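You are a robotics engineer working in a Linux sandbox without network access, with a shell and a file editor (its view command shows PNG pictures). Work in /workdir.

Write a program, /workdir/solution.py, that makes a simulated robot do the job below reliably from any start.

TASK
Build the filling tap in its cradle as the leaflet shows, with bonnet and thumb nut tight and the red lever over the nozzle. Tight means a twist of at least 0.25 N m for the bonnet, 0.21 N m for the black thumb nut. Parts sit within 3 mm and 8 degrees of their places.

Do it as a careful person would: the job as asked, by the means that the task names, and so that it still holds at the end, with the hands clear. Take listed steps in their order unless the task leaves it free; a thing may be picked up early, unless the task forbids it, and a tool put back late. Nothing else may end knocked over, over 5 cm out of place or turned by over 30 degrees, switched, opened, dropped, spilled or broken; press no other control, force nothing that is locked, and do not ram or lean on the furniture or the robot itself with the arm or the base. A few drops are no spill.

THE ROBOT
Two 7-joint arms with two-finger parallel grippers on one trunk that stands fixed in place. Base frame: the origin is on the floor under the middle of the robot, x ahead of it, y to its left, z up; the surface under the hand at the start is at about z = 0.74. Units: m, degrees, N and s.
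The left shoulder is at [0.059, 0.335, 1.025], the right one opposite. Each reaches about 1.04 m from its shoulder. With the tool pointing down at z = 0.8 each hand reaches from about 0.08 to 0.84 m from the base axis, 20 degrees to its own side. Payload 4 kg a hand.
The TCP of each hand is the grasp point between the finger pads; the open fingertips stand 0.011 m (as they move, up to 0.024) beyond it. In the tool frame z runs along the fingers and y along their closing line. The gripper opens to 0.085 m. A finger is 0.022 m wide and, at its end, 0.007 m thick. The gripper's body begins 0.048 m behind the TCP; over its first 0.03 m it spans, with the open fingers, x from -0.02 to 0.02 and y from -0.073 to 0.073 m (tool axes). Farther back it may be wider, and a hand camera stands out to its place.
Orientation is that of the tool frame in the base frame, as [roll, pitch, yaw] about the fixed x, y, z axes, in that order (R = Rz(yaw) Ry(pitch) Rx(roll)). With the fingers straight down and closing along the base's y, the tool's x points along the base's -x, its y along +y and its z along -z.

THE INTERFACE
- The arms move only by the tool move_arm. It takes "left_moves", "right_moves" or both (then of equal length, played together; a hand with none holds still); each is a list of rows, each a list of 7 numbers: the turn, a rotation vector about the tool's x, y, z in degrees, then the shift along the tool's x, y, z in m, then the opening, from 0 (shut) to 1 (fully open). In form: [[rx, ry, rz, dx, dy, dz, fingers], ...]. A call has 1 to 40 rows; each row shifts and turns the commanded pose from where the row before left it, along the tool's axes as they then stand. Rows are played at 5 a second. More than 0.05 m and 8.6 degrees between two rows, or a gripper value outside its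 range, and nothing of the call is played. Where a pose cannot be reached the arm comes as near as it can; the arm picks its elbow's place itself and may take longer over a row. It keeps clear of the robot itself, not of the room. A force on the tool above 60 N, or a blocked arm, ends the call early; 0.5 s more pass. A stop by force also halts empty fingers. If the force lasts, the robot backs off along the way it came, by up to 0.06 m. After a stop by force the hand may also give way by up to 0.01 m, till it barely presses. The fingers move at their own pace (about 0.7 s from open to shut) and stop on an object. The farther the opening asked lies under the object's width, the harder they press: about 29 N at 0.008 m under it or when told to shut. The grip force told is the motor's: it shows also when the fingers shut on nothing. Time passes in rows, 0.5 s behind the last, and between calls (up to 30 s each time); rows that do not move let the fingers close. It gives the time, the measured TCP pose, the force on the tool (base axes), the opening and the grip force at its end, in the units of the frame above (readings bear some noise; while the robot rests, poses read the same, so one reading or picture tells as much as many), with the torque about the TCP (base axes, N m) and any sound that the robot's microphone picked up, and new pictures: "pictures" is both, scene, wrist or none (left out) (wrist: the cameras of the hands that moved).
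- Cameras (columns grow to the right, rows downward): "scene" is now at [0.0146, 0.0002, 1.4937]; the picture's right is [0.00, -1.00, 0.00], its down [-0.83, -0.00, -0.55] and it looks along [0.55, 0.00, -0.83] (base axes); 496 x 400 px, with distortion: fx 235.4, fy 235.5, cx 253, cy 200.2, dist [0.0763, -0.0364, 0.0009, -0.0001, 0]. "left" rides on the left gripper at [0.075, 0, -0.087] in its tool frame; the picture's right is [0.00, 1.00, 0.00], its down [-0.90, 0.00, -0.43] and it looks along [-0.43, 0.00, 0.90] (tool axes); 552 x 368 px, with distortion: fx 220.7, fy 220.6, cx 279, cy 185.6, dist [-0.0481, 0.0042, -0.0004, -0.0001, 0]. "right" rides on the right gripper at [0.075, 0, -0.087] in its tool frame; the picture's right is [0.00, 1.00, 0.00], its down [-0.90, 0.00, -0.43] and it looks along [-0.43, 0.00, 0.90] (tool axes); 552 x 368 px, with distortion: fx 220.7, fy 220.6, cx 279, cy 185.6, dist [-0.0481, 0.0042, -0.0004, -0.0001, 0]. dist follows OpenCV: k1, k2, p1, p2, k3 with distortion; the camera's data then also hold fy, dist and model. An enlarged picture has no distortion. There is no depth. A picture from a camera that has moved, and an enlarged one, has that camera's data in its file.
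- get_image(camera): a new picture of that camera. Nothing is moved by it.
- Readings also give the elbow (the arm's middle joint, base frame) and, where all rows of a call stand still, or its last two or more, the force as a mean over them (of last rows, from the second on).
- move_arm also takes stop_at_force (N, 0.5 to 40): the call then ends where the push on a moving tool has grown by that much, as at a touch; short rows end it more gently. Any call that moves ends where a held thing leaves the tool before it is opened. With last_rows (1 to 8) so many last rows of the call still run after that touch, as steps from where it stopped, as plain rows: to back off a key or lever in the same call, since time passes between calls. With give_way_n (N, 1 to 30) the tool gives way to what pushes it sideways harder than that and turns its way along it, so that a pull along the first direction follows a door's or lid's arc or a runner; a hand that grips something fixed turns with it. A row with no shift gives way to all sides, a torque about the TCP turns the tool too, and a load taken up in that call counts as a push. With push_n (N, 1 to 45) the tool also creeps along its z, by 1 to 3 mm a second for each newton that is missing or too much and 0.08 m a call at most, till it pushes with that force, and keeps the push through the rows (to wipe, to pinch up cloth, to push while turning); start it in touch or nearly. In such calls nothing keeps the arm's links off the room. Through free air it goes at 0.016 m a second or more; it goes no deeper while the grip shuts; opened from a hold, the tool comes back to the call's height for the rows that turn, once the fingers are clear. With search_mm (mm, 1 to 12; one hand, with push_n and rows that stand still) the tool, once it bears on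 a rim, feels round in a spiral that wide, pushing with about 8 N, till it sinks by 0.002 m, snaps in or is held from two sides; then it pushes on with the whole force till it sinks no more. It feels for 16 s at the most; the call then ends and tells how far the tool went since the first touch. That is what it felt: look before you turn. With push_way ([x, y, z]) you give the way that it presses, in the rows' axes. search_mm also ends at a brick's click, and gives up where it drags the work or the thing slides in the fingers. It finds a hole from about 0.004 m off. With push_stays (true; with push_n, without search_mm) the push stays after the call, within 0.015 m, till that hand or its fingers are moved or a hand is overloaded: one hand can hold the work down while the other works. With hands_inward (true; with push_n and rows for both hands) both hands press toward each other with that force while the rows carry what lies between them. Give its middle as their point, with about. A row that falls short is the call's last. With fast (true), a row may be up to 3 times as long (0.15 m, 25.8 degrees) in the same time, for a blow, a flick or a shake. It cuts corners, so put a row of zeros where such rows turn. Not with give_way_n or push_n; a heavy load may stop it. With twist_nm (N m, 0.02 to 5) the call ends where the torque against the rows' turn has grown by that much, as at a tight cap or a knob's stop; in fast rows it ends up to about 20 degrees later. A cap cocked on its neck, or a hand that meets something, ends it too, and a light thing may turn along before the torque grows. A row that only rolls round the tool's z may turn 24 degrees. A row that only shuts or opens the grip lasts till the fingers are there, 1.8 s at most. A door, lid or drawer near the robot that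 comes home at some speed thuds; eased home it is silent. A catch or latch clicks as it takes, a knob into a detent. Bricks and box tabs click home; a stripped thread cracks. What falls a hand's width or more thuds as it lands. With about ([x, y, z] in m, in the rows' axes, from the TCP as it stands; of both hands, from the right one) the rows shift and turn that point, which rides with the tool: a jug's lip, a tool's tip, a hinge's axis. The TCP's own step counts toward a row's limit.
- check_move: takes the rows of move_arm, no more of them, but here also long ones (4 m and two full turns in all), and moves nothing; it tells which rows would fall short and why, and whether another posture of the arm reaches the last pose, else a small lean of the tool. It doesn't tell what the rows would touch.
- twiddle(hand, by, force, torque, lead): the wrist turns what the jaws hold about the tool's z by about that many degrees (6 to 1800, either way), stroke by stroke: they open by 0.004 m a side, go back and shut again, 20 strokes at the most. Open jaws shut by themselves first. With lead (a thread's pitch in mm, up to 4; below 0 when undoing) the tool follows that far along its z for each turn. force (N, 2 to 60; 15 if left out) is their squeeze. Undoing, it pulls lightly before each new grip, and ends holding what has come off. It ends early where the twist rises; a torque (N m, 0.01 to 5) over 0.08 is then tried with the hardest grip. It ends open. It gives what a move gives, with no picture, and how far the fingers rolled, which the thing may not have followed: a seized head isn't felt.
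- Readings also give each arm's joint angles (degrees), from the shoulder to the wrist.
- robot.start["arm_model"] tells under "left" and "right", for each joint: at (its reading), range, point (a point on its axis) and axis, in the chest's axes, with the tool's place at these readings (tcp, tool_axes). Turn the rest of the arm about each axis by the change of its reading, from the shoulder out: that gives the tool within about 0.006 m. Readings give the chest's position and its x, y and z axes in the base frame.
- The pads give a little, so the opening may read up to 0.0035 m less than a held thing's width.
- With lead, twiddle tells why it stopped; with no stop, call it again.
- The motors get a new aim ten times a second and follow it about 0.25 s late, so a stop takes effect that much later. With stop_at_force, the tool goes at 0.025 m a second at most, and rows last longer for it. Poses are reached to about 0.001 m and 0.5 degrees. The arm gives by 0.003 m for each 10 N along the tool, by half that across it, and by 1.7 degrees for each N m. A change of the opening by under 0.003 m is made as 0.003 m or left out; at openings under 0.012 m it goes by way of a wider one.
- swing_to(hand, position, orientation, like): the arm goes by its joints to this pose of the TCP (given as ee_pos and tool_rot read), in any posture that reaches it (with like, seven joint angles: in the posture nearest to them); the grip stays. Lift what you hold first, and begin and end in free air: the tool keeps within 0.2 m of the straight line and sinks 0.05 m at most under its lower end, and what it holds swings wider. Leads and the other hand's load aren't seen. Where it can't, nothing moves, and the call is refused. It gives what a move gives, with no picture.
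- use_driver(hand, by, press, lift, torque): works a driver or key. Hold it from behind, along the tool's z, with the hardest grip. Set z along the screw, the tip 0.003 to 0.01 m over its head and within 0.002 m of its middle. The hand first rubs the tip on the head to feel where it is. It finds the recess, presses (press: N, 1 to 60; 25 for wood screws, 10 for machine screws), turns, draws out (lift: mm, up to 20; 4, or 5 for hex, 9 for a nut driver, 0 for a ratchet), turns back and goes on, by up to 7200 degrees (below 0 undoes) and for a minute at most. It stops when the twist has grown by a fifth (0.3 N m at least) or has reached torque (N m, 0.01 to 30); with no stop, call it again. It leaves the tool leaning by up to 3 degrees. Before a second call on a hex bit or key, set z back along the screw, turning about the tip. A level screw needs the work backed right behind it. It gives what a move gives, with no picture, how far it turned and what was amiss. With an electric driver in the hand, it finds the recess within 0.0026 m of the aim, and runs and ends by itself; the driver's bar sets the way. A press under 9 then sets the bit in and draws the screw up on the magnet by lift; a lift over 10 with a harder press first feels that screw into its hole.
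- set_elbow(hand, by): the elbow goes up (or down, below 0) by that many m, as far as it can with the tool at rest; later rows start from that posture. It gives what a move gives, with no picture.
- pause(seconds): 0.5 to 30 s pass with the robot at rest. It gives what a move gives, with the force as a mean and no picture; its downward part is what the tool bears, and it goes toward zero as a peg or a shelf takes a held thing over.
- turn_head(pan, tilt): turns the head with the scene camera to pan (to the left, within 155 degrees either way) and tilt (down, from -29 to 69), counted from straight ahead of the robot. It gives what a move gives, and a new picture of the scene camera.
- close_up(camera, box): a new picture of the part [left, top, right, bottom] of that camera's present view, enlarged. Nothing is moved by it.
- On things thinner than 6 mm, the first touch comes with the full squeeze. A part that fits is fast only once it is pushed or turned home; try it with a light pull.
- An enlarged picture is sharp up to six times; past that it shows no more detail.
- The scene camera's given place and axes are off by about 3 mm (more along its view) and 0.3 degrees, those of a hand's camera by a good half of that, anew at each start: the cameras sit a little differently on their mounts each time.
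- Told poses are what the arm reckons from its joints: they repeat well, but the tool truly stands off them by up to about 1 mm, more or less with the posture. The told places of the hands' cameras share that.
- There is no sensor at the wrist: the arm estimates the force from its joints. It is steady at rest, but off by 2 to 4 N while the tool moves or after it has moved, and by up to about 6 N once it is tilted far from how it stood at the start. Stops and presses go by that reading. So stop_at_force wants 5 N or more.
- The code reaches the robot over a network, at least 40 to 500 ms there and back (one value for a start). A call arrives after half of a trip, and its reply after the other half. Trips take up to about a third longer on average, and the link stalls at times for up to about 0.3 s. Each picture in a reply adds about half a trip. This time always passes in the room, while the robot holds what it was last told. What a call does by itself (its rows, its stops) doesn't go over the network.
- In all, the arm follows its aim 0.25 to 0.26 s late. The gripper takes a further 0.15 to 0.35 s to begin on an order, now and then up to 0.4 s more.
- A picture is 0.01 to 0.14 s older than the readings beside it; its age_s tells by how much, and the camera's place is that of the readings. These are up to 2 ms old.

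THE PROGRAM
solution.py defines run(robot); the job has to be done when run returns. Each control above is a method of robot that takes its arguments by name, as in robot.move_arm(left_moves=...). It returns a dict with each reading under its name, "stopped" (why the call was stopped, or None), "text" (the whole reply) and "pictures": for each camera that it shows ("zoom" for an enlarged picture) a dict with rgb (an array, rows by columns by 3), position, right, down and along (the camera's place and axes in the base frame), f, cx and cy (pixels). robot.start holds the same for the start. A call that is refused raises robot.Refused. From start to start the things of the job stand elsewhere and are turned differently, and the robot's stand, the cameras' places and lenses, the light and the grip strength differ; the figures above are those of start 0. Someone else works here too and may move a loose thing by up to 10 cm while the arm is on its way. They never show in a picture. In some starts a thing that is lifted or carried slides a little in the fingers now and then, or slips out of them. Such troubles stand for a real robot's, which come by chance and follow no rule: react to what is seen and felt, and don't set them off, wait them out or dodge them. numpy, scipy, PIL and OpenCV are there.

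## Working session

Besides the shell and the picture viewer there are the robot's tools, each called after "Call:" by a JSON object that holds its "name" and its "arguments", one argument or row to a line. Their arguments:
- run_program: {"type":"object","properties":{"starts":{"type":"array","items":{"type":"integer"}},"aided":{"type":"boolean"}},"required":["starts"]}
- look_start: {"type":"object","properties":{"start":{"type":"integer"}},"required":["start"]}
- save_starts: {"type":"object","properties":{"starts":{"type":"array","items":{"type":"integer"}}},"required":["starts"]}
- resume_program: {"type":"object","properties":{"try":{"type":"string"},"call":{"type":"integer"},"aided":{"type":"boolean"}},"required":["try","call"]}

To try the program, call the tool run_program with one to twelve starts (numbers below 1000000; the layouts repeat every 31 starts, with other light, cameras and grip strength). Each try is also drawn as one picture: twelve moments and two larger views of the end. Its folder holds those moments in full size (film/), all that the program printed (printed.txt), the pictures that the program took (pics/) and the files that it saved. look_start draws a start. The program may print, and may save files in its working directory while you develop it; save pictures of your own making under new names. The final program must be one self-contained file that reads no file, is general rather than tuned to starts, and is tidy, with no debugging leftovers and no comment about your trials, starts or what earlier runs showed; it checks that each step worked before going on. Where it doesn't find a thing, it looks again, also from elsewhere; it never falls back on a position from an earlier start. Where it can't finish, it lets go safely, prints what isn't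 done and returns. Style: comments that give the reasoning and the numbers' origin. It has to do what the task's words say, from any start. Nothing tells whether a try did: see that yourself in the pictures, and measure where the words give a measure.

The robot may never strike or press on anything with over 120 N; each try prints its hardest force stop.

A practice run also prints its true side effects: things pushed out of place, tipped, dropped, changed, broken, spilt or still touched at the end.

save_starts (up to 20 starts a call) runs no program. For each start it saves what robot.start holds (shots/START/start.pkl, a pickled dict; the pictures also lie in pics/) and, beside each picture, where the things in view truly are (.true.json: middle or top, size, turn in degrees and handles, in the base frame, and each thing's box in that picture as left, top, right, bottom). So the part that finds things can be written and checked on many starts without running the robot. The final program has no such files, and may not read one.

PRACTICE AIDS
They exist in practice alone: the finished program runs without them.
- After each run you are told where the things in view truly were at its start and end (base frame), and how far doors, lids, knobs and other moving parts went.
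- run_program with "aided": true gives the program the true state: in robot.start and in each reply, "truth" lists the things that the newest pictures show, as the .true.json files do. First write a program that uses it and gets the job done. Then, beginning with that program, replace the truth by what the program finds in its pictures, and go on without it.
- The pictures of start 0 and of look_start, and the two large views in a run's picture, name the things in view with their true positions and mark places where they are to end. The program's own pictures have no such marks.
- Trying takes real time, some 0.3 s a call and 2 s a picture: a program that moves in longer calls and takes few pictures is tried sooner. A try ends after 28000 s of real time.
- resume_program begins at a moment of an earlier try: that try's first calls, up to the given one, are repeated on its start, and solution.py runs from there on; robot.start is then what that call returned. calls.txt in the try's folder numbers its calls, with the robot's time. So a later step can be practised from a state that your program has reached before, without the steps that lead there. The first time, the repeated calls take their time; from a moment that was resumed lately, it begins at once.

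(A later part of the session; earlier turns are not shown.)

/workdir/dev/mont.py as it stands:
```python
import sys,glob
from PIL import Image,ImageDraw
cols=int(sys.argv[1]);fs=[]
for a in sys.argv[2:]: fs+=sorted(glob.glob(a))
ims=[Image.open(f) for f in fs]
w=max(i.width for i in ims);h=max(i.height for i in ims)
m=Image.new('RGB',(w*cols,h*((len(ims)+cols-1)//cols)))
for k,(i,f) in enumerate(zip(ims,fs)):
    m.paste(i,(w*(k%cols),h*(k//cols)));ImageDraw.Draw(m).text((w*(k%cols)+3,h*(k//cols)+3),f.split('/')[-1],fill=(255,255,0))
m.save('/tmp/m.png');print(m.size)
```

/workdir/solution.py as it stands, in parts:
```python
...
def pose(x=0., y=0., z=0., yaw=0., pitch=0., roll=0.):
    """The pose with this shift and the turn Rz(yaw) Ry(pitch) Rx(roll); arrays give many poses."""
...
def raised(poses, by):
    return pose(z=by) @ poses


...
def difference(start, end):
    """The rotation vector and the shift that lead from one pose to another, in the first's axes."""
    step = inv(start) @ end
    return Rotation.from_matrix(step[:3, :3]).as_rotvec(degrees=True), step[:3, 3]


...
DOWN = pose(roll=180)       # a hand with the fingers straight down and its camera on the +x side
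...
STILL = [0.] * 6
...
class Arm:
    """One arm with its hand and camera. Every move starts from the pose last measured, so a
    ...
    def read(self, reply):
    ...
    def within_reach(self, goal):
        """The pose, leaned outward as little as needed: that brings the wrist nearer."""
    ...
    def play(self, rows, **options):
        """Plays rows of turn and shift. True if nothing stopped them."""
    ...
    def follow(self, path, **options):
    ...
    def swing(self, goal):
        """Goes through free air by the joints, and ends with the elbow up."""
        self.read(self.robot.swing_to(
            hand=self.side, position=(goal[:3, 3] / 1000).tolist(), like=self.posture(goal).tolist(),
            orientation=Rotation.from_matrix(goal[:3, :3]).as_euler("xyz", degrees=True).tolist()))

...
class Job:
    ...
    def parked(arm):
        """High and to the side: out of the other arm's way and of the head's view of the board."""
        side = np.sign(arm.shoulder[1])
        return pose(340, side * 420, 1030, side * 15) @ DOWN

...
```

```bash
cd /workdir && grep -v "^      [a-z]" runs/024_start38/dev_log.txt | cut -c1-200 | sed -n '3,200p' | grep -v "plan $" | cut -c1-190 | tail -n +20 | head -125
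```

```text
  14   53.8    69      fit#6 CASTING 0.63 [-0.02 -0.83  3.34  0.11  0.    0.  ] spread (11, 11, 10, 2.5, 0, 0) pics [8]
  14   53.8    69      < plan [left, [[ -0.68  -0.16  77.51  45.05 -10.   180.  ]]]
  15   57.9    72      . move_arm l 14 {} tcp [710.7 -36.4 895.7] h -44.9 lean 10.0 gap 60.3 F [ 2.8  2.2 -1.9] Mz 0.02 J [27 65 -6 25  3 80 16]  
  16   61.9    76      . move_arm l 19 {'stop_at_force': 10.0} tcp [712.2 -34.4 828.7] h -45.0 lean 10.1 gap 60.3 F [1.7 1.6 0.3] Mz -0.11 J [26 67 -9 34  6 70 15] STOP stopped in row 17 (le
  17   63.3    79      . move_arm l 6 {'stop_at_force': 10.0} tcp [711.7 -34.8 828.8] h -45.1 lean 10.4 gap 60.3 F [ 1.8  1.1 -0.8] Mz -0.11 J [26 67 -9 35  6 69 15] STOP stopped in row 4 (l
  17   63.3    79       casting [711.34 -35.81 751.29 -89.87   0.     0.  ] camera [-0.88  0.1   2.14] scene [-0.12  0.58  1.29]
  17   63.3    79     > inspect [left, blue seat ring, [-209.06  -93.97   44.93   90.64   -6.    180.  ]]
  18   66.7    82      . move_arm l 14 {} tcp [-223.35  -99.52  145.21] h 18.7 lean 0.2 gap 13.3 F [ 1.5  1.4 -1.8] Mz 0.17 J [  7  43 -14  72  11  66  49]  
  20   69.7    84      . move_arm l 11 {} tcp [-208.76 -107.16  144.41] h 93.7 lean 0.3 gap 13.3 F [ 1.6  0.4 -2. ] Mz 0.22 J [ 18  42   4  73  -3  66 -18]  
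  21   69.7    85      fit#7 blue seat ring 0.69 [-210.44  -93.59   16.      0.02    0.      0.  ] spread (8, 8, 0, 12, 0, 0) pics [9, 10]
  21   69.7    85      fit#8 blue seat ring 0.69 [-210.44  -93.59   16.      0.03    0.      0.  ] spread (1, 1, 0, 4.0, 0, 0) pics [9, 10]
  21   69.7    86      fit#9 blue seat ring 0.69 [-210.44  -93.54   16.22    0.      0.15    4.4 ] spread (3, 3, 10, 4.0, 12, 12) pics [9, 10]
  22   69.7    87      fit#10 brown collar 0.63 [  -7.95 -146.55    0.     -0.      0.      0.  ] spread (8, 8, 0, 0, 0, 0) pics [11]
  22   69.7    87      > search [[<<run_path>.View object at 0x7], [<function placed.<locals>.<lam]]
  22   69.7    87        where 
  22   69.7    87       TRUE seat ring0 [-209.5  -94.    16. ] yaw 0.0 tilt 3 z [-1. 33.] cast -90.0
  22   69.7    87       TRUE seat ring1 [-154.5  -94.    16. ] yaw 0.0 tilt 3 z [-1. 33.] cast -90.0
  22   69.7    87     < plan [left, [[-210.44  -94.33   46.22   90.03   -6.    180.  ], [-15.97  -0.62  82.23  90.    -6.   180.  ], [-210.44  -94.33   71.22   90.03   -6.    180.  ], [-15.9
  22   69.7    87     > reach_down [left, [-210.44  -94.33   46.22   90.03   -6.    180.  ], 13.20]
  23   72.1    88      . move_arm l 3 {} tcp [-210.34  -95.05  144.51] h 89.9 lean 6.2 gap 13.3 F [ 2.   0.7 -1.3] Mz 0.09 J [ 19  39   4  78  -1  56 -15]  
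  24   76.1    90      . move_arm l 17 {'stop_at_force': 10.0} tcp [-210.43  -93.95   65.51] h 89.9 lean 6.2 gap 13.3 F [ 2.   2.  -0.5] Mz 0.22 J [ 18  45   4  83  -1  46 -15]  
  25   77.2    91      . move_arm l 2 {} tcp [-210.03  -94.05   66.21] h 89.9 lean 5.7 gap 13.3 F [ 1.3  1.9 -0.8] Mz 0.17 J [ 18  46   4  82  -1  47 -15]  
  26   78.1    92      . move_arm l 2 {} tcp [-211.33  -94.45   66.61] h 90.3 lean 6.0 gap 13.3 F [ 1.6  2.5 -1.9] Mz 0.12 J [ 18  45   4  83  -1  46 -16]  
  27   79.1    92      . move_arm l 2 {} tcp [-210.33  -94.45   66.11] h 89.8 lean 6.0 gap 13.3 F [ 2.1  3.5 -1.7] Mz 0.07 J [ 18  45   4  83  -1  46 -15]  
  28   80.8    93      . move_arm l 5 {'stop_at_force': 10.0} tcp [-210.63  -94.25   46.01] h 90.2 lean 5.9 gap 13.3 F [ 1.2  0.4 -0.6] Mz 0.09 J [ 18  47   3  84  -2  44 -15]  
  29   82.2    96     . move_arm l 2 {} tcp [-210.83  -93.15   46.31] h 90.2 lean 5.9 gap 4.7 F [ 1.7  1.2 -0.6] Mz -0.01 J [ 18  47   3  83  -2  44 -15]  
  29   82.2    96    < fetch [left, [-15.97   0.12  52.01  -0.     0.     0.  ]]
  29   82.2    96    > insert [left, [ -36.96 -727.26 -699.28   89.92    0.      0.  ]]
  29   82.2    96     > sight [left, [ -36.96 -727.26 -699.28   89.92    0.      0.  ]]
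  30   86.2   107      . move_arm l 17 {} tcp [-14.57 -25.01 166.71] h 90.1 lean 5.9 gap 4.7 F [ 0.8  0.7 -2.3] Mz 0.10 J [ 31  63   5  25  -2  87 -30]  
  31   86.2   108      fit#11 blue seat ring 0.63 [-14.45 -25.74 136.42   0.09  -0.02  -1.18] spread (2.5, 1.2, 0, 1.5, 1.5, 0) pics [12]
  31   86.2   108      fit#12 blue seat ring 0.65 [-14.41 -26.34 135.56   0.13  -0.24  -1.67] spread (7, 1.5, 7, 2, 15, 2) pics [12]
  32   86.2   110      fit#13 CASTING 0.71 [-0.26 -0.23  0.    0.01  0.    0.  ] spread (2, 2, 0, 1.5, 0, 0) pics [13]
  32   86.2   110     < sight [[-16.32  -0.01 106.7   90.03  -7.08 179.72], [-16.32  -0.01  82.31  90.03  -7.08 179.72]]
  32   86.2   110       held [ -3.83  -0.06  30.05  90.02  -0.28 172.92]
  32   86.2   110       TRUE seat ring0 [-13.5 -25.  136. ] yaw 0.0 tilt 3 z [119. 153.] cast -90.0
  32   86.2   110       TRUE seat ring1 [-154.5  -94.    16. ] yaw 0.0 tilt 3 z [-1. 33.] cast -90.0
  32   86.2   110       TRUE ball stem [-31.5 -95.   50. ] yaw 69.0 tilt 0 z [  0. 101.] cast -90.0
  33   88.2   112     . move_arm l 2 {} tcp [-17.32  -0.6  166.31] h 90.1 lean 8.0 gap 4.7 F [ 2.3  1.6 -1.7] Mz -0.12 J [ 30  66   5  18  -2  88 -29]  
  34   91.4   119     . move_arm l 13 {'stop_at_force': 10.0} tcp [-16.21   0.6  106.71] h 90.1 lean 6.9 gap 4.7 F [ 2.6  0.9 -1. ] Mz -0.03 J [ 30  69   5  24  -2  82 -29]  
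  35   92.4   121     . move_arm l 2 {} tcp [-16.11   0.6  106.91] h 90.1 lean 6.9 gap 4.7 F [ 2.4  0.8 -0.8] Mz -0.02 J [ 30  69   5  24  -2  82 -29]  
  36   93.4   122     . move_arm l 2 {} tcp [-16.32  -0.5  106.81] h 90.1 lean 7.4 gap 4.7 F [ 3.   1.3 -0.5] Mz -0.04 J [ 31  68   5  26  -1  80 -29]  
  37   94.4   125     . move_arm l 2 {} tcp [-16.41  -0.4  106.41] h 89.6 lean 6.9 gap 4.7 F [ 2.5  1.1 -0.8] Mz -0.19 J [ 30  68   5  24  -2  81 -28]  
  38   96.2   128     . move_arm l 6 {'stop_at_force': 10.0} tcp [-16.41   0.4   82.51] h 90.1 lean 7.3 gap 4.7 F [ 2.   1.4 -0.3] Mz 0.01 J [ 31  69   5  28  -1  77 -29]  
  39   97.7   130    . move_arm l 2 {} tcp [-16.41   0.5   82.71] h 90.1 lean 7.4 gap 14.0 F [ 1.9  1.4 -0.4] Mz 0.00 J [ 31  69   5  28  -1  77 -29]  
  39   97.7   130    > look_at_tap [left, blue seat ring]
  40  100.0   132     . move_arm l 9 {} tcp [-15.55 -15.21 143.71] h 92.0 lean 4.1 gap 14.0 F [0.4 2.4 1.4] Mz 0.12 J [ 29  68   4  18  -3  90 -30]  
  42  103.6   135     . move_arm l 14 {} tcp [-31.31   2.93 144.01] h -7.8 lean 5.2 gap 14.0 F [ 0.1  0.8 -1.6] Mz -0.16 J [26 70 -4 15  4 90 70]  
  43  103.6   135     fit#14 blue seat ring 0.44 [-17.15  -0.48  25.     0.11  -0.2   -1.18] spread (1.5, 1.5, 2, 10, 2, 2) pics [14, 15]
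  43  103.6   136     fit#15 blue seat ring 0.48 [-17.22  -0.86  23.77  -0.19  -0.21  -8.32] spread (4, 4, 12, 10, 12, 12) pics [14, 15]
  43  103.6   136    < look_at_tap (array([-17.15,  -0.46,  25.  ,   0.06,  -0.2 ,  -1.18]), 0.4418277240268907)
  43  103.6   136      TRUE seat ring0 [-15.5   0.   27. ] yaw 0.0 tilt 11 z [ 8. 45.] cast -90.0
  43  103.6   136      TRUE seat ring1 [-154.5  -94.    16. ] yaw 0.0 tilt 3 z [-1. 33.] cast -90.0
  43  103.6   136      TRUE ball stem [-31.5 -95.   50. ] yaw 69.0 tilt 0 z [  0. 101.] cast -90.0
  43  103.6   136  > build [blue seat ring]
  43  103.6   136   > survey [[blue seat ring]]
  43  103.6   136   > put_in [blue seat ring]
  43  103.6   136    > fetch [blue seat ring, (2, 4, 4)]
  43  103.6   136     < plan [right, [[-154.75  -93.94   45.74   90.75   -3.    180.  ], [ 16.55  -0.37  83.04  90.    -3.   180.  ], [-154.75  -93.94   70.74   90.75   -3.    180.  ], [ 16.
  44  108.9   139     . move_arm l 18 {} tcp [-456.38 -371.68  277.91] h 105.1 lean 0.3 gap 14.0 F [1.3 1.5 0.1] Mz 0.14 J [  4  -1  22 111   1  70   2]  
  44  108.9   139     > calibrate [right]
  45  113.4   142      . move_arm r 19 {} tcp [718.4 -47.4 894.6] h 124.4 lean 2.4 gap 60.3 F [1.2 1.6 0.2] Mz -0.09 J [ 20  69 -28  18  26  92  97]  
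  46  113.4   143      fit#16 CASTING 0.55 [-1.73  0.09 -0.87 -0.19  0.    0.  ] spread (11, 11, 10, 2.5, 0, 0) pics [16]
  47  117.9   146      . move_arm r 16 {} tcp [698.1 -42.6 895.3] h 24.3 lean 0.0 gap 60.3 F [ 3.7  1.4 -2.2] Mz -0.16 J [ 21  67 -17  21  16  92  -3]  
  48  117.9   147      fit#17 CASTING 0.68 [-0.23  0.85 -1.15 -0.03  0.    0.  ] spread (11, 11, 10, 2.5, 0, 0) pics [17]
  49  122.0   150      . move_arm r 14 {} tcp [707.4 -20.9 895.2] h -75.8 lean 2.7 gap 60.3 F [4.8 1.3 0.1] Mz -0.17 J [  24   68   -7   19    7   91 -103]  
  50  122.0   151      fit#18 CASTING 0.55 [ 0.58 -1.01 -1.07 -0.11  0.    0.  ] spread (11, 11, 10, 2.5, 0, 0) pics [18]
  50  122.0   151      < plan [right, [[ -0.52  -0.37  76.43 119.89  -3.   180.  ]]]
  51  126.4   154      . move_arm r 15 {} tcp [711.4 -35.1 895.7] h 30.1 lean 2.8 gap 60.3 F [2.1 0.6 0.7] Mz 0.04 J [ 21  68 -20  20  18  90   2]  
  52  130.5   158      . move_arm r 19 {'stop_at_force': 10.0} tcp [711.3 -35.1 826.3] h 30.0 lean 2.9 gap 60.3 F [ 0.7 -0.9  0.5] Mz -0.05 J [ 20  69 -20  31  18  79   0] STOP stopped in ro
  53  131.8   162      . move_arm r 5 {'stop_at_force': 10.0} tcp [710.6 -34.7 826.2] h 30.0 lean 2.9 gap 60.3 F [ 0.  -0.9  0.6] Mz -0.06 J [ 20  69 -20  31  18  79   0] STOP stopped in row
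  53  131.8   162       casting [711.08 -35.25 749.77 -90.03   0.     0.  ] camera [-0.85 -0.91  0.5 ] scene [-0.12  0.58  1.29]
  53  131.8   162     > inspect [right, blue seat ring, [-154.75  -93.94   45.74   90.75   -3.    180.  ]]
  54  135.0   165      . move_arm r 13 {} tcp [-139.    -97.85  144.73] h 164.4 lean 0.2 gap 12.7 F [ 2.9 -0.4  1.3] Mz -0.05 J [ 35  68 -22  19  21  93  32]  
  56  138.0   168      . move_arm r 11 {} tcp [-154.29 -108.46  145.73] h 89.8 lean 0.1 gap 12.7 F [ 2.1  0.4 -0.5] Mz -0.03 J [ 38  69 -15  18  14  94 -42]  
  57  138.0   169      fit#19 blue seat ring 0.62 [-155.61  -94.02   16.     -0.02    0.      0.  ] spread (8, 8, 0, 12, 0, 0) pics [19, 20]
  57  138.0   169      fit#20 blue seat ring 0.62 [-155.61  -94.01   16.      0.01    0.      0.  ] spread (1, 1, 0, 4.0, 0, 0) pics [19, 20]
  57  138.0   169      fit#21 blue seat ring 0.67 [-155.45  -94.07   15.4     0.09   -0.53    4.83] spread (3, 3, 10, 4.0, 12, 12) pics [19, 20]
  58  138.0   170      fit#22 ball stem 0.39 [-33.52 -94.81  20.2   38.61   0.     0.  ] spread (8, 8, 0, 12, 0, 0) pics [21]
  58  138.0   170      fit#23 brown collar 0.61 [  -8.95 -147.09    0.     -0.      0.      0.  ] spread (8, 8, 0, 0, 0, 0) pics [21]
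  58  138.0   170      fit#24 washer 0.31 [ 33.25 -93.83   0.    -0.     0.     0.  ] spread (8, 8, 0, 0, 0, 0) pics [21]
  58  138.0   170      > search [[<<run_path>.View object at 0x7], [<function placed.<locals>.<lam]]
  58  138.0   170        where 
  58  138.0   170       TRUE seat ring0 [-15.5   0.   27. ] yaw 0.0 tilt 11 z [ 8. 46.] cast -90.0
  58  138.0   170       TRUE seat ring1 [-154.5  -94.    16. ] yaw 0.0 tilt 3 z [-1. 33.] cast -90.0
  58  138.0   171     < plan [right, [[-155.61  -94.38   45.74   90.01   -3.    180.  ], [ 16.55  -0.37  83.04  90.    -3.   180.  ], [-155.61  -94.38   70.74   90.01   -3.    180.  ], [ 16.
  58  138.0   171     > reach_down [right, [-155.61  -94.38   45.74   90.01   -3.    180.  ], 13.20]
  59  140.6   172      . move_arm r 2 {} tcp [-154.7   -94.36  146.43] h 89.9 lean 2.8 gap 12.7 F [ 1.2  0.7 -1.1] Mz -0.05 J [ 38  68 -14  18  15  92 -42]  
  60  144.6   174      . move_arm r 17 {'stop_at_force': 10.0} tcp [-154.8   -94.16   67.33] h 89.9 lean 2.8 gap 12.7 F [ 0.2 -0.2  1.4] Mz -0.01 J [ 36  70 -16  29  17  80 -44]  
  61  145.6   175      . move_arm r 2 {} tcp [-154.9   -94.16   67.63] h 90.4 lean 3.3 gap 12.7 F [1.4 0.  0.9] Mz -0.01 J [ 37  70 -15  30  17  79 -44]  
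  62  146.6   176      . move_arm r 2 {} tcp [-154.9   -94.96   68.13] h 89.9 lean 2.8 gap 12.7 F [ 1.6 -0.8  1. ] Mz 0.00 J [ 36  70 -16  30  17  79 -44]  
  63  147.7   177      . move_arm r 2 {} tcp [-154.6   -93.96   67.33] h 90.2 lean 3.2 gap 12.7 F [ 0.5 -1.   2.1] Mz 0.00 J [ 36  70 -16  30  17  79 -44]  
  64  149.6   178      . move_arm r 6 {'stop_at_force': 10.0} tcp [-154.5   -95.06   46.73] h 90.2 lean 3.1 gap 12.7 F [ 1.7 -0.4  1.6] Mz 0.05 J [ 36  70 -15  32  17  76 -45]  
  65  150.9   182     . move_arm r 2 {} tcp [-154.5   -95.06   46.73] h 90.2 lean 3.1 gap 5.2 F [ 1.2 -0.5  1.5] Mz 0.05 J [ 36  70 -15  32  17  76 -44]  
  65  150.9   182    < fetch [right, [16.55  0.   53.3  -0.    0.    0.  ]]
  65  150.9   182    > insert [right, [ -36.79 -694.74 -697.99   89.92    0.      0.  ]]
  65  150.9   182     > sight [right, [ -36.79 -694.74 -697.99   89.92    0.      0.  ]]
  66  154.9   192      . move_arm r 16 {} tcp [ 17.17 -25.87 166.63] h 90.1 lean 3.0 gap 4.7 F [ 2.5  0.2 -0.8] Mz 0.07 J [ 20  59 -18  36  17  84 -30]  
  67  154.9   193      fit#25 blue seat ring 0.56 [ 16.4  -25.68 135.86  -0.96  -0.05   1.39] spread (2.5, 1.2, 0, 1.5, 1.5, 0) pics [22]
  67  154.9   193      fit#26 blue seat ring 0.58 [ 16.92 -25.94 135.28   0.79   1.1   -9.23] spread (7, 1.5, 7, 2, 15, 2) pics [22]
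  68  154.9   194      fit#27 CASTING 0.61 [-0.53 -0.34 -1.52 -0.13  0.    0.  ] spread (2, 2, 0, 1.5, 0, 0) pics [23]
  68  154.9   194     < sight [[ 16.2   -0.15 104.13  90.84  -1.61 179.98], [ 16.2   -0.15  81.03  90.84  -1.61 179.98]]
  68  154.9   194       held [ -1.05  -0.2   29.23  90.97   0.   178.39]
  68  154.9   194       TRUE seat ring0 [-15.5   0.   27. ] yaw 0.0 tilt 11 z [ 8. 46.] cast -90.0
  68  154.9   194       TRUE seat ring1 [ 17.5 -25.  136. ] yaw 0.0 tilt 3 z [119. 153.] cast -90.0
  68  154.9   194       TRUE ball stem [-31.5 -95.   50. ] yaw 69.0 tilt 0 z [  0. 101.] cast -90.0
  69  157.1   198     . move_arm r 2 {} tcp [ 15.75   0.53 166.43] h 90.6 lean 1.7 gap 4.7 F [ 0.3 -0.2 -1.7] Mz 0.02 J [ 22  68 -17  15  17  96 -25]  
  70  160.5   206     . move_arm r 14 {'stop_at_force': 10.0} tcp [ 17.25  -0.27 105.03] h 91.1 lean 1.6 gap 4.7 F [ 1.4 -1.6  0.5] Mz 0.14 J [ 20  68 -17  28  16  84 -27]  
  71  161.5   208     . move_arm r 2 {} tcp [ 17.45  -0.27 106.53] h 91.1 lean 1.7 gap 4.7 F [ 1.  -1.5 -0.7] Mz 0.10 J [ 20  68 -17  28  16  84 -27]  
  72  162.5   210     . move_arm r 2 {} tcp [ 16.55   0.53 104.93] h 90.6 lean 1.3 gap 4.7 F [ 2.1 -0.8 -0.5] Mz 0.06 J [ 20  68 -17  26  16  85 -27]  
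  73  163.5   212     . move_arm r 2 {} tcp [ 16.25   0.23 105.93] h 91.1 lean 1.7 gap 4.7 F [ 2.3 -0.9 -0.1] Mz -0.05 J [ 20  68 -17  27  16  84 -27]  
  74  165.4   218     . move_arm r 6 {'stop_at_force': 10.0} tcp [16.85 -0.17 81.93] h 91.1 lean 1.7 gap 4.7 F [2.3 0.9 0.7] Mz 0.05 J [ 20  68 -17  30  16  81 -27]  
  75  166.8   221    . move_arm r 2 {} tcp [16.85 -0.17 81.83] h 91.1 lean 1.7 gap 14.0 F [2.4 0.6 0.7] Mz 0.04 J [ 20  68 -17  30  16  81 -27]  
  75  166.8   221    > look_at_tap [right, blue seat ring]
  76  169.0   223     . move_arm r 8 {} tcp [ 16.96 -15.57 146.63] h 90.6 lean 0.2 gap 14.0 F [2.9 1.3 1.5] Mz 0.12 J [ 20  66 -17  25  15  91 -27]  
  78  172.7   226     . move_arm r 14 {} tcp [ 31.15   2.64 144.53] h -169.4 lean 0.1 gap 14.0 F [ 1.3 -2.2  1.3] Mz -0.08 J [ 19  70 -24  17  23  95  75]  
  79  172.7   227     fit#28 blue seat ring 0.34 [15.99  0.76 25.23  3.35  1.91  2.  ] spread (1.5, 1.5, 2, 10, 2, 2) pics [24, 25]
  79  172.7   227     fit#29 blue seat ring 0.46 [15.71 -0.63 28.36 -0.63  0.19  2.02] spread (4, 4, 12, 10, 12, 12) pics [24, 25]
  79  172.7   227    < look_at_tap (array([16.28, -0.34, 29.88, -0.52,  0.19,  2.02]), 0.45592919069549487)
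  79  172.7   227      TRUE seat ring0 [-15.5   0.   27. ] yaw 0.0 tilt 11 z [ 8. 46.] cast -90.0
  79  172.7   227      TRUE seat ring1 [17.5  0.  27. ] yaw -1.0 tilt 4 z [10. 44.] cast -90.0
  79  172.7   227      TRUE ball stem [-31.5 -95.   50. ] yaw 69.0 tilt 0 z [  0. 101.] cast -90.0
  79  172.7   227  > build [ball stem]
  79  172.7   227   > survey [[ball stem]]
  79  172.7   227   > put_in [ball stem]
```

View /workdir/runs/024_start31/film.png

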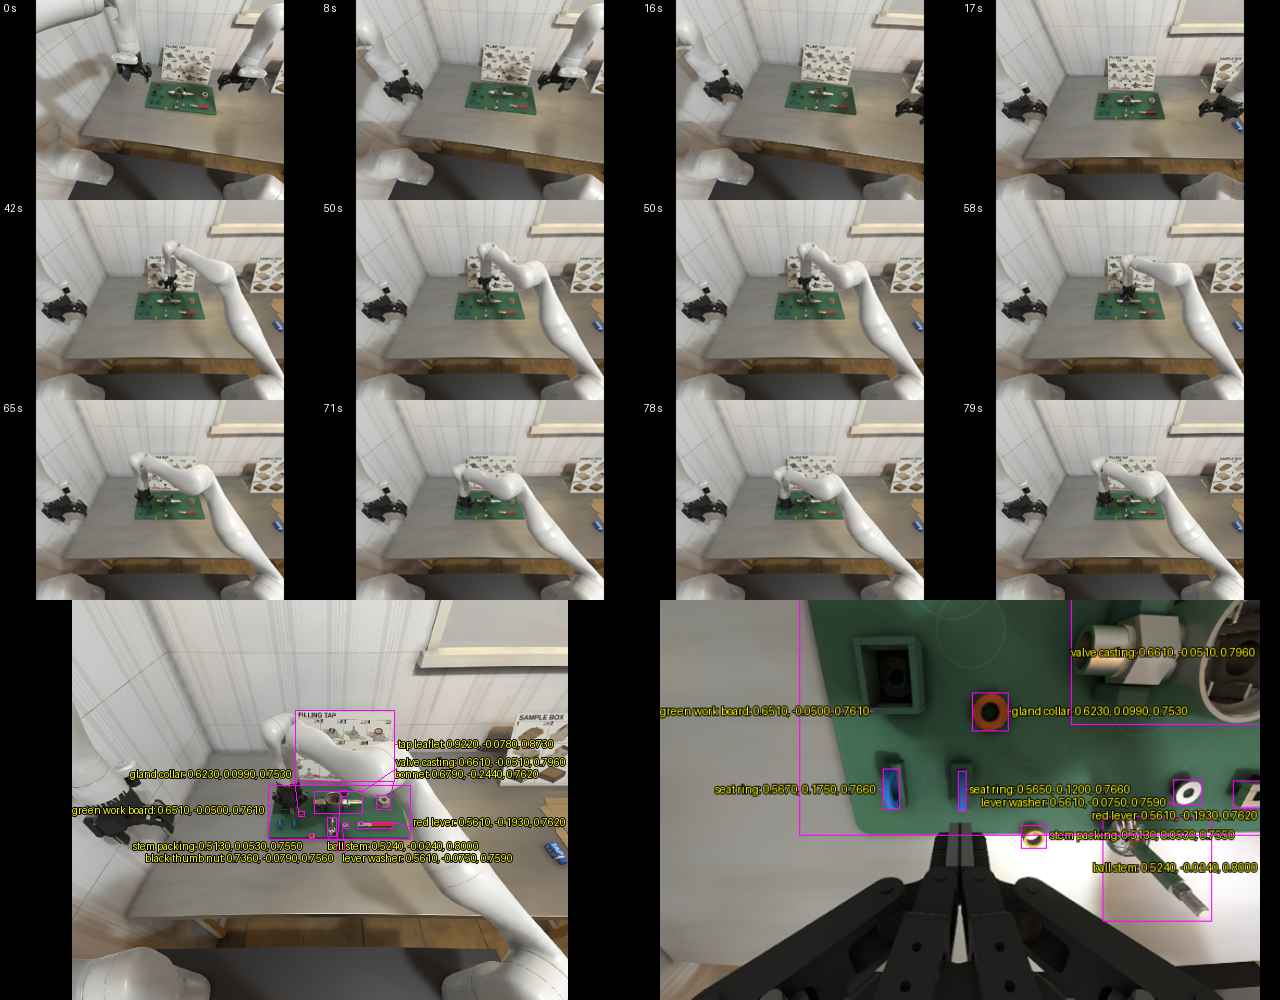

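```bash
cd /workdir && cat > /tmp/x.py <<'E'
np.set_printoptions(precision=2,suppress=True,linewidth=220)
def run(robot):
    f=open('exp.txt','w')
    A=Arm(robot,'right');A.swing(Job.parked(A));A.opening=20
    for P in (pose(700,-35,900,24)@DOWN@pose(pitch=-3),pose(560,-100,900,60)@DOWN):
        P=A.within_reach(P)
        A.follow([raised(A.pose,5)],stop_at_force=30);A.swing(raised(P,20));C=A.pose.copy()
        def go(G,tag,n=1,still=1,**k):
            nonlocal C
            t,s=difference(C,G);A.play([[*t/n,*s/n]]*n+[STILL]*still,**k);C=G
            t,s=difference(C,A.pose);print(tag,C[:3,:3]@s,t,A.force,file=f,flush=True)
        go(P,'to',4)
        for i in range(6): go(P,'still')
        for i in range(3): robot.pause(seconds=1);A.read(robot.get_image(camera='right'));t,s=difference(C,A.pose);print('pause',C[:3,:3]@s,t,file=f)
        for i in range(3):
            go(raised(P,-20),'down',4,stop_at_force=10);go(raised(P,-40),'down',4,stop_at_force=10);go(raised(P,-60),'down',4,still=0,stop_at_force=10);go(P,'up',4)
        for i in range(6): go(pose(y=.3*(i+1))@P,'y+')
        for i in range(6): go(pose(y=1.8-.3*(i+1))@P,'y-')
E
cat src/[1-5]*.py /tmp/x.py > solution.py
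```

```text
(no output)
```

Call:
{"name": "run_program", "arguments": {
  "starts": [31],
  "aided": true
}}

```text
start 31: the program crashed; ended at 23 s after 12 calls; force stops 0; side effects: none; picture: runs/025_start31/film.png
truly, at the start (base frame, m): seat ring middle [0.567, 0.175, 0.766], turned -90.0 degrees; seat ring middle [0.567, 0.12, 0.766], turned -90.0 degrees; ball stem middle [0.524, -0.024, 0.8], turned -154.0 degrees; bonnet gasket middle [0.736, 0.155, 0.76], turned -90.0 degrees; stem packing middle [0.513, 0.053, 0.755], turned 12.0 degrees; gland collar middle [0.623, 0.099, 0.753], turned -84.0 degrees; lever washer middle [0.561, -0.075, 0.759], turned -90.0 degrees; red lever middle [0.561, -0.193, 0.762], turned -90.0 degrees; bonnet middle [0.679, -0.244, 0.762], turned -115.0 degrees; black thumb nut middle [0.736, -0.079, 0.756], turned 124.0 degrees; valve casting middle [0.661, -0.051, 0.796], turned -90.0 degrees; green work board middle [0.651, -0.05, 0.761], turned -90.0 degrees
truly, at the end (base frame, m): seat ring middle [0.567, 0.175, 0.766], turned -90.0 degrees; seat ring middle [0.567, 0.12, 0.766], turned -90.0 degrees; ball stem middle [0.524, -0.024, 0.8], turned -154.0 degrees; bonnet gasket middle [0.736, 0.155, 0.76], turned -90.0 degrees; stem packing middle [0.513, 0.053, 0.755], turned 12.0 degrees; gland collar middle [0.623, 0.099, 0.753], turned -84.0 degrees; lever washer middle [0.561, -0.075, 0.759], turned -90.0 degrees; red lever middle [0.561, -0.193, 0.762], turned -90.0 degrees; bonnet middle [0.679, -0.244, 0.762], turned -115.0 degrees; black thumb nut middle [0.736, -0.079, 0.756], turned 124.0 degrees; valve casting middle [0.661, -0.051, 0.796], turned -90.0 degrees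; green work board middle [0.651, -0.05, 0.761], turned -90.0 degrees; tap leaflet middle [0.922, -0.078, 0.873], turned -93.0 degrees
Traceback (most recent call last):
  File "solution.py", line 1225, in run
    for i in range(3): robot.pause(seconds=1);A.read(robot.get_image(camera='right'));t,s=difference(C,A.pose);print('pause',C[:3,:3]@s,t,file=f)
                                              ~~~~~~^^^^^^^^^^^^^^^^^^^^^^^^^^^^^^^^^
  File "solution.py", line 619, in read
    roll, pitch, yaw = value("tool_rot")
                       ~~~~~^^^^^^^^^^^^
  File "solution.py", line 618, in value
    return np.array(reply[f"{self.side}_{name}"], float)
                    ~~~~~^^^^^^^^^^^^^^^^^^^^^^^
KeyError: 'right_tool_rot'
```

```bash
cd /workdir && cat runs/025*/exp.txt
```

```text
to [-0.2 -0.1  0.5] [-0.14  0.3  -0.3 ] [-0.1  0.  -0.1]
still [-0.2 -0.1  0.1] [-0.14  0.2  -0.4 ] [ 0.   0.2 -0.1]
still [-0.2 -0.1  0.2] [-0.14  0.2  -0.4 ] [0.  0.1 0.1]
still [-0.2 -0.1  0.2] [-0.14  0.2  -0.4 ] [ 0.   0.2 -0.1]
still [-0.2 -0.1  0.2] [-0.14  0.2  -0.3 ] [-0.1  0.2 -0.1]
still [-0.2 -0.2  0.2] [-0.14  0.2  -0.3 ] [ 0.   0.1 -0.1]
still [-0.2 -0.2  0.2] [-0.14  0.2  -0.3 ] [-0.2  0.1 -0.2]
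```

```bash
cd /workdir && sed -i "s/robot.pause(seconds=1);A.read(robot.get_image(camera='right'));/A.read(robot.pause(seconds=3));/" /tmp/x.py && cat src/[1-5]*.py /tmp/x.py > solution.py
```

```text
(no output)
```

Call:
{"name": "run_program", "arguments": {
  "starts": [31],
  "aided": true
}}

```text
start 31: the program ran to its end; ended at 113 s after 73 calls; force stops 0; side effects: none; picture: runs/026_start31/film.png
truly, at the start (base frame, m): seat ring middle [0.567, 0.175, 0.766], turned -90.0 degrees; seat ring middle [0.567, 0.12, 0.766], turned -90.0 degrees; ball stem middle [0.524, -0.024, 0.8], turned -154.0 degrees; bonnet gasket middle [0.736, 0.155, 0.76], turned -90.0 degrees; stem packing middle [0.513, 0.053, 0.755], turned 12.0 degrees; gland collar middle [0.623, 0.099, 0.753], turned -84.0 degrees; lever washer middle [0.561, -0.075, 0.759], turned -90.0 degrees; red lever middle [0.561, -0.193, 0.762], turned -90.0 degrees; bonnet middle [0.679, -0.244, 0.762], turned -115.0 degrees; black thumb nut middle [0.736, -0.079, 0.756], turned 124.0 degrees; valve casting middle [0.661, -0.051, 0.796], turned -90.0 degrees; green work board middle [0.651, -0.05, 0.761], turned -90.0 degrees
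truly, at the end (base frame, m): seat ring middle [0.567, 0.175, 0.766], turned -90.0 degrees; seat ring middle [0.567, 0.12, 0.766], turned -90.0 degrees; ball stem middle [0.524, -0.024, 0.8], turned -154.0 degrees; bonnet gasket middle [0.736, 0.155, 0.76], turned -90.0 degrees; stem packing middle [0.513, 0.053, 0.755], turned 12.0 degrees; gland collar middle [0.623, 0.099, 0.753], turned -84.0 degrees; lever washer middle [0.561, -0.075, 0.759], turned -90.0 degrees; red lever middle [0.561, -0.193, 0.762], turned -90.0 degrees; bonnet middle [0.679, -0.244, 0.762], turned -115.0 degrees; black thumb nut middle [0.736, -0.079, 0.756], turned 124.0 degrees; valve casting middle [0.661, -0.051, 0.796], turned -90.0 degrees; green work board middle [0.651, -0.05, 0.761], turned -90.0 degrees; tap leaflet middle [0.922, -0.078, 0.873], turned -93.0 degrees
```

```bash
cd /workdir && cat runs/026*/exp.txt
```

```text
to [-0.8 -0.7 -0.2] [-0.34  0.1   0.  ] [-0.2  0.9 -0.7]
still [-0.5 -0.4  0.6] [-0.34  0.2   0.  ] [-0.5  1.4 -0.3]
still [-0.6 -0.5  0.4] [-0.34  0.2   0.  ] [-0.2  1.4 -0.2]
still [-0.5 -0.5  0.5] [-0.34  0.2   0.  ] [-0.3  1.2 -0.3]
still [-0.5 -0.5  0.5] [-0.34  0.2   0.  ] [-0.4  1.4 -0.3]
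still [-0.5 -0.5  0.5] [-0.34  0.2   0.  ] [-0.3  1.2 -0.3]
still [-0.5 -0.5  0.5] [-0.34  0.2   0.  ] [-0.3  1.3 -0.3]
pause [-0.5 -0.5  0.5] [-0.34  0.2   0.  ]
pause [-0.5 -0.5  0.5] [-0.34  0.2   0.  ]
pause [-0.6 -0.5  0.5] [-0.34  0.2   0.  ]
down [-0.1 -0.3  0.2] [-0.34  0.2   0.  ] [0.  1.  0.1]
down [-0.3 -1.   0. ] [-0.34  0.2   0.  ] [0.2 0.7 1.1]
down [-0.3 -0.8 -0.4] [-0.34  0.1   0.  ] [1.9 0.8 1.2]
up [-0.8 -0.7  0.1] [-0.34  0.2   0.  ] [-0.7  1.6  0.4]
down [ 0.1 -0.8  0.2] [-0.34  0.2   0.  ] [0.1 1.  0.2]
down [-0.  -1.  -0.2] [-0.34  0.2   0.  ] [ 0.6 -0.3 -0.6]
down [-0.2 -1.1 -0.2] [-0.34  0.2   0.  ] [-0.1  0.7  1.1]
up [-0.5 -0.5 -0. ] [-0.34  0.2   0.  ] [-0.1  1.7 -0.8]
down [-0.5 -0.8 -0. ] [-0.34  0.2   0.  ] [-0.3 -0.1 -0.8]
down [-0.4 -0.8  0.1] [-0.34  0.2   0.  ] [-0.7  0.9 -0.2]
down [-0.  -0.9 -0.2] [-0.34  0.2   0.  ] [0.1 1.  0.2]
up [-0.7 -0.9  0.2] [-0.34  0.2   0.  ] [-2.2 -0.3  0.3]
y+ [-0.7 -1.2 -0.1] [-0.34  0.2   0.  ] [-2.3 -0.4  0.5]
y+ [ 0.1 -0.2 -0.2] [-0.34  0.2   0.  ] [-1.7 -0.3  0.3]
y+ [ 0.1 -0.5  0.1] [-0.34  0.2   0.  ] [-1.8 -0.4  0.6]
y+ [ 0.1 -0.8  0. ] [-0.34  0.2   0.  ] [-1.7 -0.5  0.5]
y+ [-0.1 -0.5 -0.2] [-0.34  0.2   0.  ] [-1.8  0.   0.6]
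y+ [ 0.  -0.9 -0.2] [-0.34  0.2   0.  ] [-1.8  0.1  0.6]
y- [-0.  -0.6 -0.1] [-0.34  0.2   0.  ] [-1.7  0.1  0.5]
y- [ 0.  -0.3 -0.1] [-0.34  0.2   0.  ] [-1.8  0.   0.6]
y- [ 0.4 -0.7  0.1] [-0.34  0.2   0.  ] [-1.7  0.6  0.4]
y- [ 0.3 -0.4  0.1] [-0.34  0.2   0.  ] [-1.7  0.3  0.3]
y- [ 0.3 -0.1 -0. ] [-0.34  0.2   0.  ] [-1.7  0.4  0.5]
y- [-0.6 -0.9  0.3] [-0.34  0.2   0.  ] [-1.6  0.8  0. ]
to [-0.5 -0.2 -0.8] [-0.1  0.1 -0.2] [-0.2  1.6  1.2]
still [-0.4 -0.2 -0.5] [-0.1  0.1 -0.2] [-0.2  1.7  1.1]
still [-0.4 -0.2 -0.6] [-0.1  0.1 -0.2] [-0.2  1.6  1.2]
still [-0.4 -0.2 -0.6] [-0.1  0.1 -0.2] [-0.2  1.7  1.2]
still [-0.4 -0.2 -0.6] [-0.1  0.1 -0.2] [-0.2  1.5  1.4]
still [-0.4 -0.2 -0.6] [-0.1  0.1 -0.2] [-0.3  1.7  1.2]
still [-0.4 -0.2 -0.6] [-0.1  0.1 -0.2] [-0.3  1.8  1.1]
pause [-0.4 -0.2 -0.6] [-0.1  0.1 -0.2]
pause [-0.4 -0.2 -0.6] [-0.1  0.1 -0.2]
pause [-0.4 -0.2 -0.6] [-0.1  0.1 -0.2]
down [-0.7  0.2 -0.9] [-0.1  0.1 -0.2] [-0.8  1.2  1.3]
down [-0.3  0.3 -0.2] [-0.1  0.1 -0.2] [-0.3  2.3  0.4]
down [-1.2  0.4 -0.6] [-0.1  0.1 -0.2] [-0.2  0.8  0.8]
up [-0.6  0.3 -0.2] [ 0.2 -0.1 -0.2] [-1.1  1.4 -0.1]
down [-0.4  0.4 -1. ] [ 0.2 -0.2 -0.2] [-0.7 -0.2 -0.1]
down [-0.5  0.6 -0.2] [ 0.2 -0.1 -0.2] [1.2 0.6 1.3]
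down [-0.5  0.7 -0.8] [ 0.3 -0.2 -0.2] [0.  1.  0.4]
up [-0.5  0.2  0.3] [ 0.2 -0.1 -0.2] [ 0.4  2.  -0.4]
down [ 0.1  0.5 -0.4] [ 0.2 -0.1 -0.2] [-0.3 -0.2 -0.3]
down [-0.7  0.4 -0.6] [ 0.2 -0.2 -0.2] [-1.5  0.3  0.3]
down [-0.2  0.6 -0.5] [ 0.2 -0.2 -0.2] [-0.8 -0.2  0.8]
up [-0.7  0.1 -0. ] [ 0.2 -0.1 -0.2] [0.  0.4 0.1]
y+ [-0.7 -0.2 -0.3] [ 0.2 -0.1 -0.2] [-0.2  0.2  0. ]
y+ [-0.7 -0.5 -0.2] [ 0.2 -0.1 -0.2] [0.  0.4 0.1]
y+ [ 0.3  0.4 -0.2] [ 0.2 -0.1 -0.2] [0.5 0.6 0.5]
y+ [ 0.3 -0.  -0.2] [ 0.2 -0.1 -0.2] [0.4 0.4 0.5]
y+ [ 0.3 -0.3 -0.2] [ 0.2 -0.1 -0.2] [0.3 0.6 0.6]
y+ [ 0.5  0.6 -0.2] [ 0.2 -0.1 -0.2] [0.1 0.6 0.3]
y- [ 0.2 -0.3 -0.5] [ 0.2 -0.1 -0.2] [-0.3  0.3  0.4]
y- [ 0.3  0.1 -0.3] [ 0.2 -0.1 -0.2] [-0.3  0.4  0.4]
y- [ 0.3  0.4 -0.4] [ 0.2 -0.1 -0.2] [-0.2  0.4  0.3]
y- [ 0.3  0.7 -0.4] [ 0.2 -0.1 -0.2] [-0.2  0.3  0.3]
y- [-0.4  0.1 -0.3] [ 0.2 -0.1 -0.2] [0.2 1.  0.6]
y- [-0.4  0.4 -0.4] [ 0.2 -0.1 -0.2] [0.2 0.7 0.6]
```

```bash
cd /workdir && ls runs/024_start38/f*.jpg | tr '\n' ' ' | sed 's#runs/024_start38/##g'; cd runs/024_start38; python3 ../../dev/mont.py 3 f011_0* f013_0* f015_* f029_* f03[0-9]_0_inspect.jpg f04[0-9]_0_sight* | tail -1; grep -v "^      [a-z]" dev_log.txt | tail -75 | head -42 | cut -c1-170
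```

```text
f001_0_find_board.jpg f002_0_find_board.jpg f003_0_find_board.jpg f004_0_calibrate.jpg f005_0_calibrate.jpg f006_0_calibrate.jpg f007_0_inspect.jpg f007_1_inspect.jpg f008_0_inspect.jpg f008_1_inspect.jpg f009_0_inspect.jpg f009_1_inspect.jpg f010_0_inspect.jpg f011_0_sight.jpg f012_0_sight.jpg f013_0_sight.jpg f014_0_look_at_tap.jpg f014_1_look_at_tap.jpg f015_0_look_at_tap.jpg f015_1_look_at_tap.jpg f016_0_calibrate.jpg f017_0_calibrate.jpg f018_0_calibrate.jpg f019_0_inspect.jpg f019_1_inspect.jpg f020_0_inspect.jpg f020_1_inspect.jpg f021_0_inspect.jpg f021_1_inspect.jpg f022_0_inspect.jpg f023_0_inspect.jpg f024_0_inspect.jpg f025_0_sight.jpg f026_0_sight.jpg f027_0_sight.jpg f028_0_look_at_tap.jpg f028_1_look_at_tap.jpg f029_0_look_at_tap.jpg f029_1_look_at_tap.jpg f030_0_inspect.jpg f030_1_inspect.jpg f031_0_inspect.jpg f031_1_inspect.jpg f032_0_inspect.jpg f032_1_inspect.jpg f033_0_inspect.jpg f033_1_inspect.jpg f034_0_inspect.jpg f034_1_inspect.jpg f035_0_inspect.jpg f035_1_inspect.jpg f036_0_inspect.jpg f036_1_inspect.jpg f037_0_inspect.jpg f037_1_inspect.jpg f038_0_inspect.jpg f038_1_inspect.jpg f039_0_inspect.jpg f039_1_inspect.jpg f040_0_inspect.jpg f041_0_inspect.jpg f042_0_inspect.jpg f043_0_sight.jpg f044_0_sight.jpg (1656, 2232)
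  84  181.0   242      fit#41 red lever 0.62 [ 107.16 -101.35    0.     -0.03    0.      0.  ] spread (8, 8, 0, 12, 0, 0) pics [28]
  84  181.0   242      fit#42 washer 0.56 [  41.24 -101.62    0.     -0.      0.      0.  ] spread (8, 8, 0, 0, 0, 0) pics [28]
  84  181.0   242      > search [[<<run_path>.View object at 0x7], [<function placed.<locals>.<lam]]
  84  181.0   242        where 
  84  181.0   242       TRUE ball stem [-31.5 -95.   50. ] yaw 69.0 tilt 0 z [  0. 101.] cast -90.0
  84  181.0   242       TRUE stem packing [-245.5   59.     5. ] yaw 65.0 tilt 0 z [ 0. 10.] cast -90.0
  84  181.0   242     > plan 
  84  181.0   242     < plan [right, [[-32.16 -95.29 105.98 159.22  -3.   180.  ], [  0.    -0.37 110.98  90.    -3.   180.  ], [-32.16 -95.29 130.98 159.22  -3.   180.  
  84  181.0   242     > reach_down [right, [-32.16 -95.29 105.98 159.22  -3.   180.  ], 16.00]
  85  188.3   243      . move_arm r 6 {} tcp [-31.7  -95.6  145.63] h 159.5 lean 3.0 gap 16.9 F [ 1.5 -2.6  0.4] Mz 0.00 J [ 18  55 -29  53  22  75  28]  
  86  190.0   244      . move_arm r 5 {'stop_at_force': 10.0} tcp [-30.7  -94.9  128.33] h 159.4 lean 3.2 gap 16.9 F [ 0.4 -0.7  0.7] Mz 0.13 J [ 18  55 -29  55  23  72  
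  87  191.0   245      . move_arm r 2 {} tcp [-32.   -95.   127.03] h 158.9 lean 3.0 gap 16.9 F [0.7 0.3 1.3] Mz 0.12 J [ 18  56 -29  54  22  72  27]  
  88  192.0   246      . move_arm r 2 {} tcp [-30.8  -94.8  128.23] h 159.4 lean 3.2 gap 16.9 F [ 0.5  2.  -0.3] Mz 0.05 J [ 18  55 -29  55  23  72  27]  
  89  193.0   247      . move_arm r 2 {} tcp [-31.1  -95.7  127.53] h 159.4 lean 2.7 gap 16.9 F [1.2 1.3 0.2] Mz 0.09 J [ 18  56 -29  55  23  73  27]  
  90  194.8   248      . move_arm r 6 {'stop_at_force': 10.0} tcp [-32.1  -94.8  107.13] h 159.4 lean 2.7 gap 16.9 F [1.1 1.3 0.5] Mz 0.08 J [ 18  57 -29  56  24  70  27]
  91  196.2   251     . move_arm r 2 {} tcp [-31.9  -94.8  107.13] h 159.4 lean 3.2 gap 8.1 F [0.4 1.4 0.2] Mz 0.08 J [ 18  57 -29  56  24  70  27]  
  91  196.2   251    < fetch [right, [-0.   0.  25.2  0.   0.  -0. ]]
  91  196.2   251    > insert [right, [ -36.81 -711.29 -726.09   89.92    0.      0.  ]]
  91  196.2   251     > sight [right, [ -36.81 -711.29 -726.09   89.92    0.      0.  ]]
  92  200.8   258      . move_arm r 20 {} tcp [ -0.23 -25.48 227.33] h 90.2 lean 3.2 gap 8.1 F [ 1.4 -0.4 -1.9] Mz 0.01 J [ 24  61 -15  19  15  98 -28]  
  93  200.8   259      fit#43 ball stem 0.39 [ -0.35 -25.58 140.46  -1.45  -0.22  -0.39] spread (2.5, 1.2, 0, 1.5, 1.5, 0) pics [29]
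  93  200.8   259      fit#44 ball stem 0.42 [ -0.67 -25.65 140.09  -0.8    0.42  -0.27] spread (7, 1.5, 7, 2, 15, 2) pics [29]
  94  200.8   260      Traceback (most recent call last):
    m, n = a.shape[-2:]
    ^^^^
ValueError: not enough values to unpack (expected 2, got 0)

During handling of the above exception, another exception occurred:

Traceback (most recent call last):
  File "solution.py", line 1325, in run
    if STATE is None: _run(R)
                      ~~~~^^^
  File "solution.py", line 1211, in run
    Job(robot).work()
    ~~~~~~~~~~~~~~~^^
  File "solution.py", line 1204, in work
    self.build(part)
    ~~~~~~~~~~^^^^^^
  File "solution.py", line 1305, in g
    try: r=fn(*a,**k)
```

```bash
cd /workdir/runs/024_start38; python3 ../../dev/mont.py 3 f011_0* f013_0* f015_* f029_* f039_* f044_0* | tail -1
```

```text
(1656, 1116)
```

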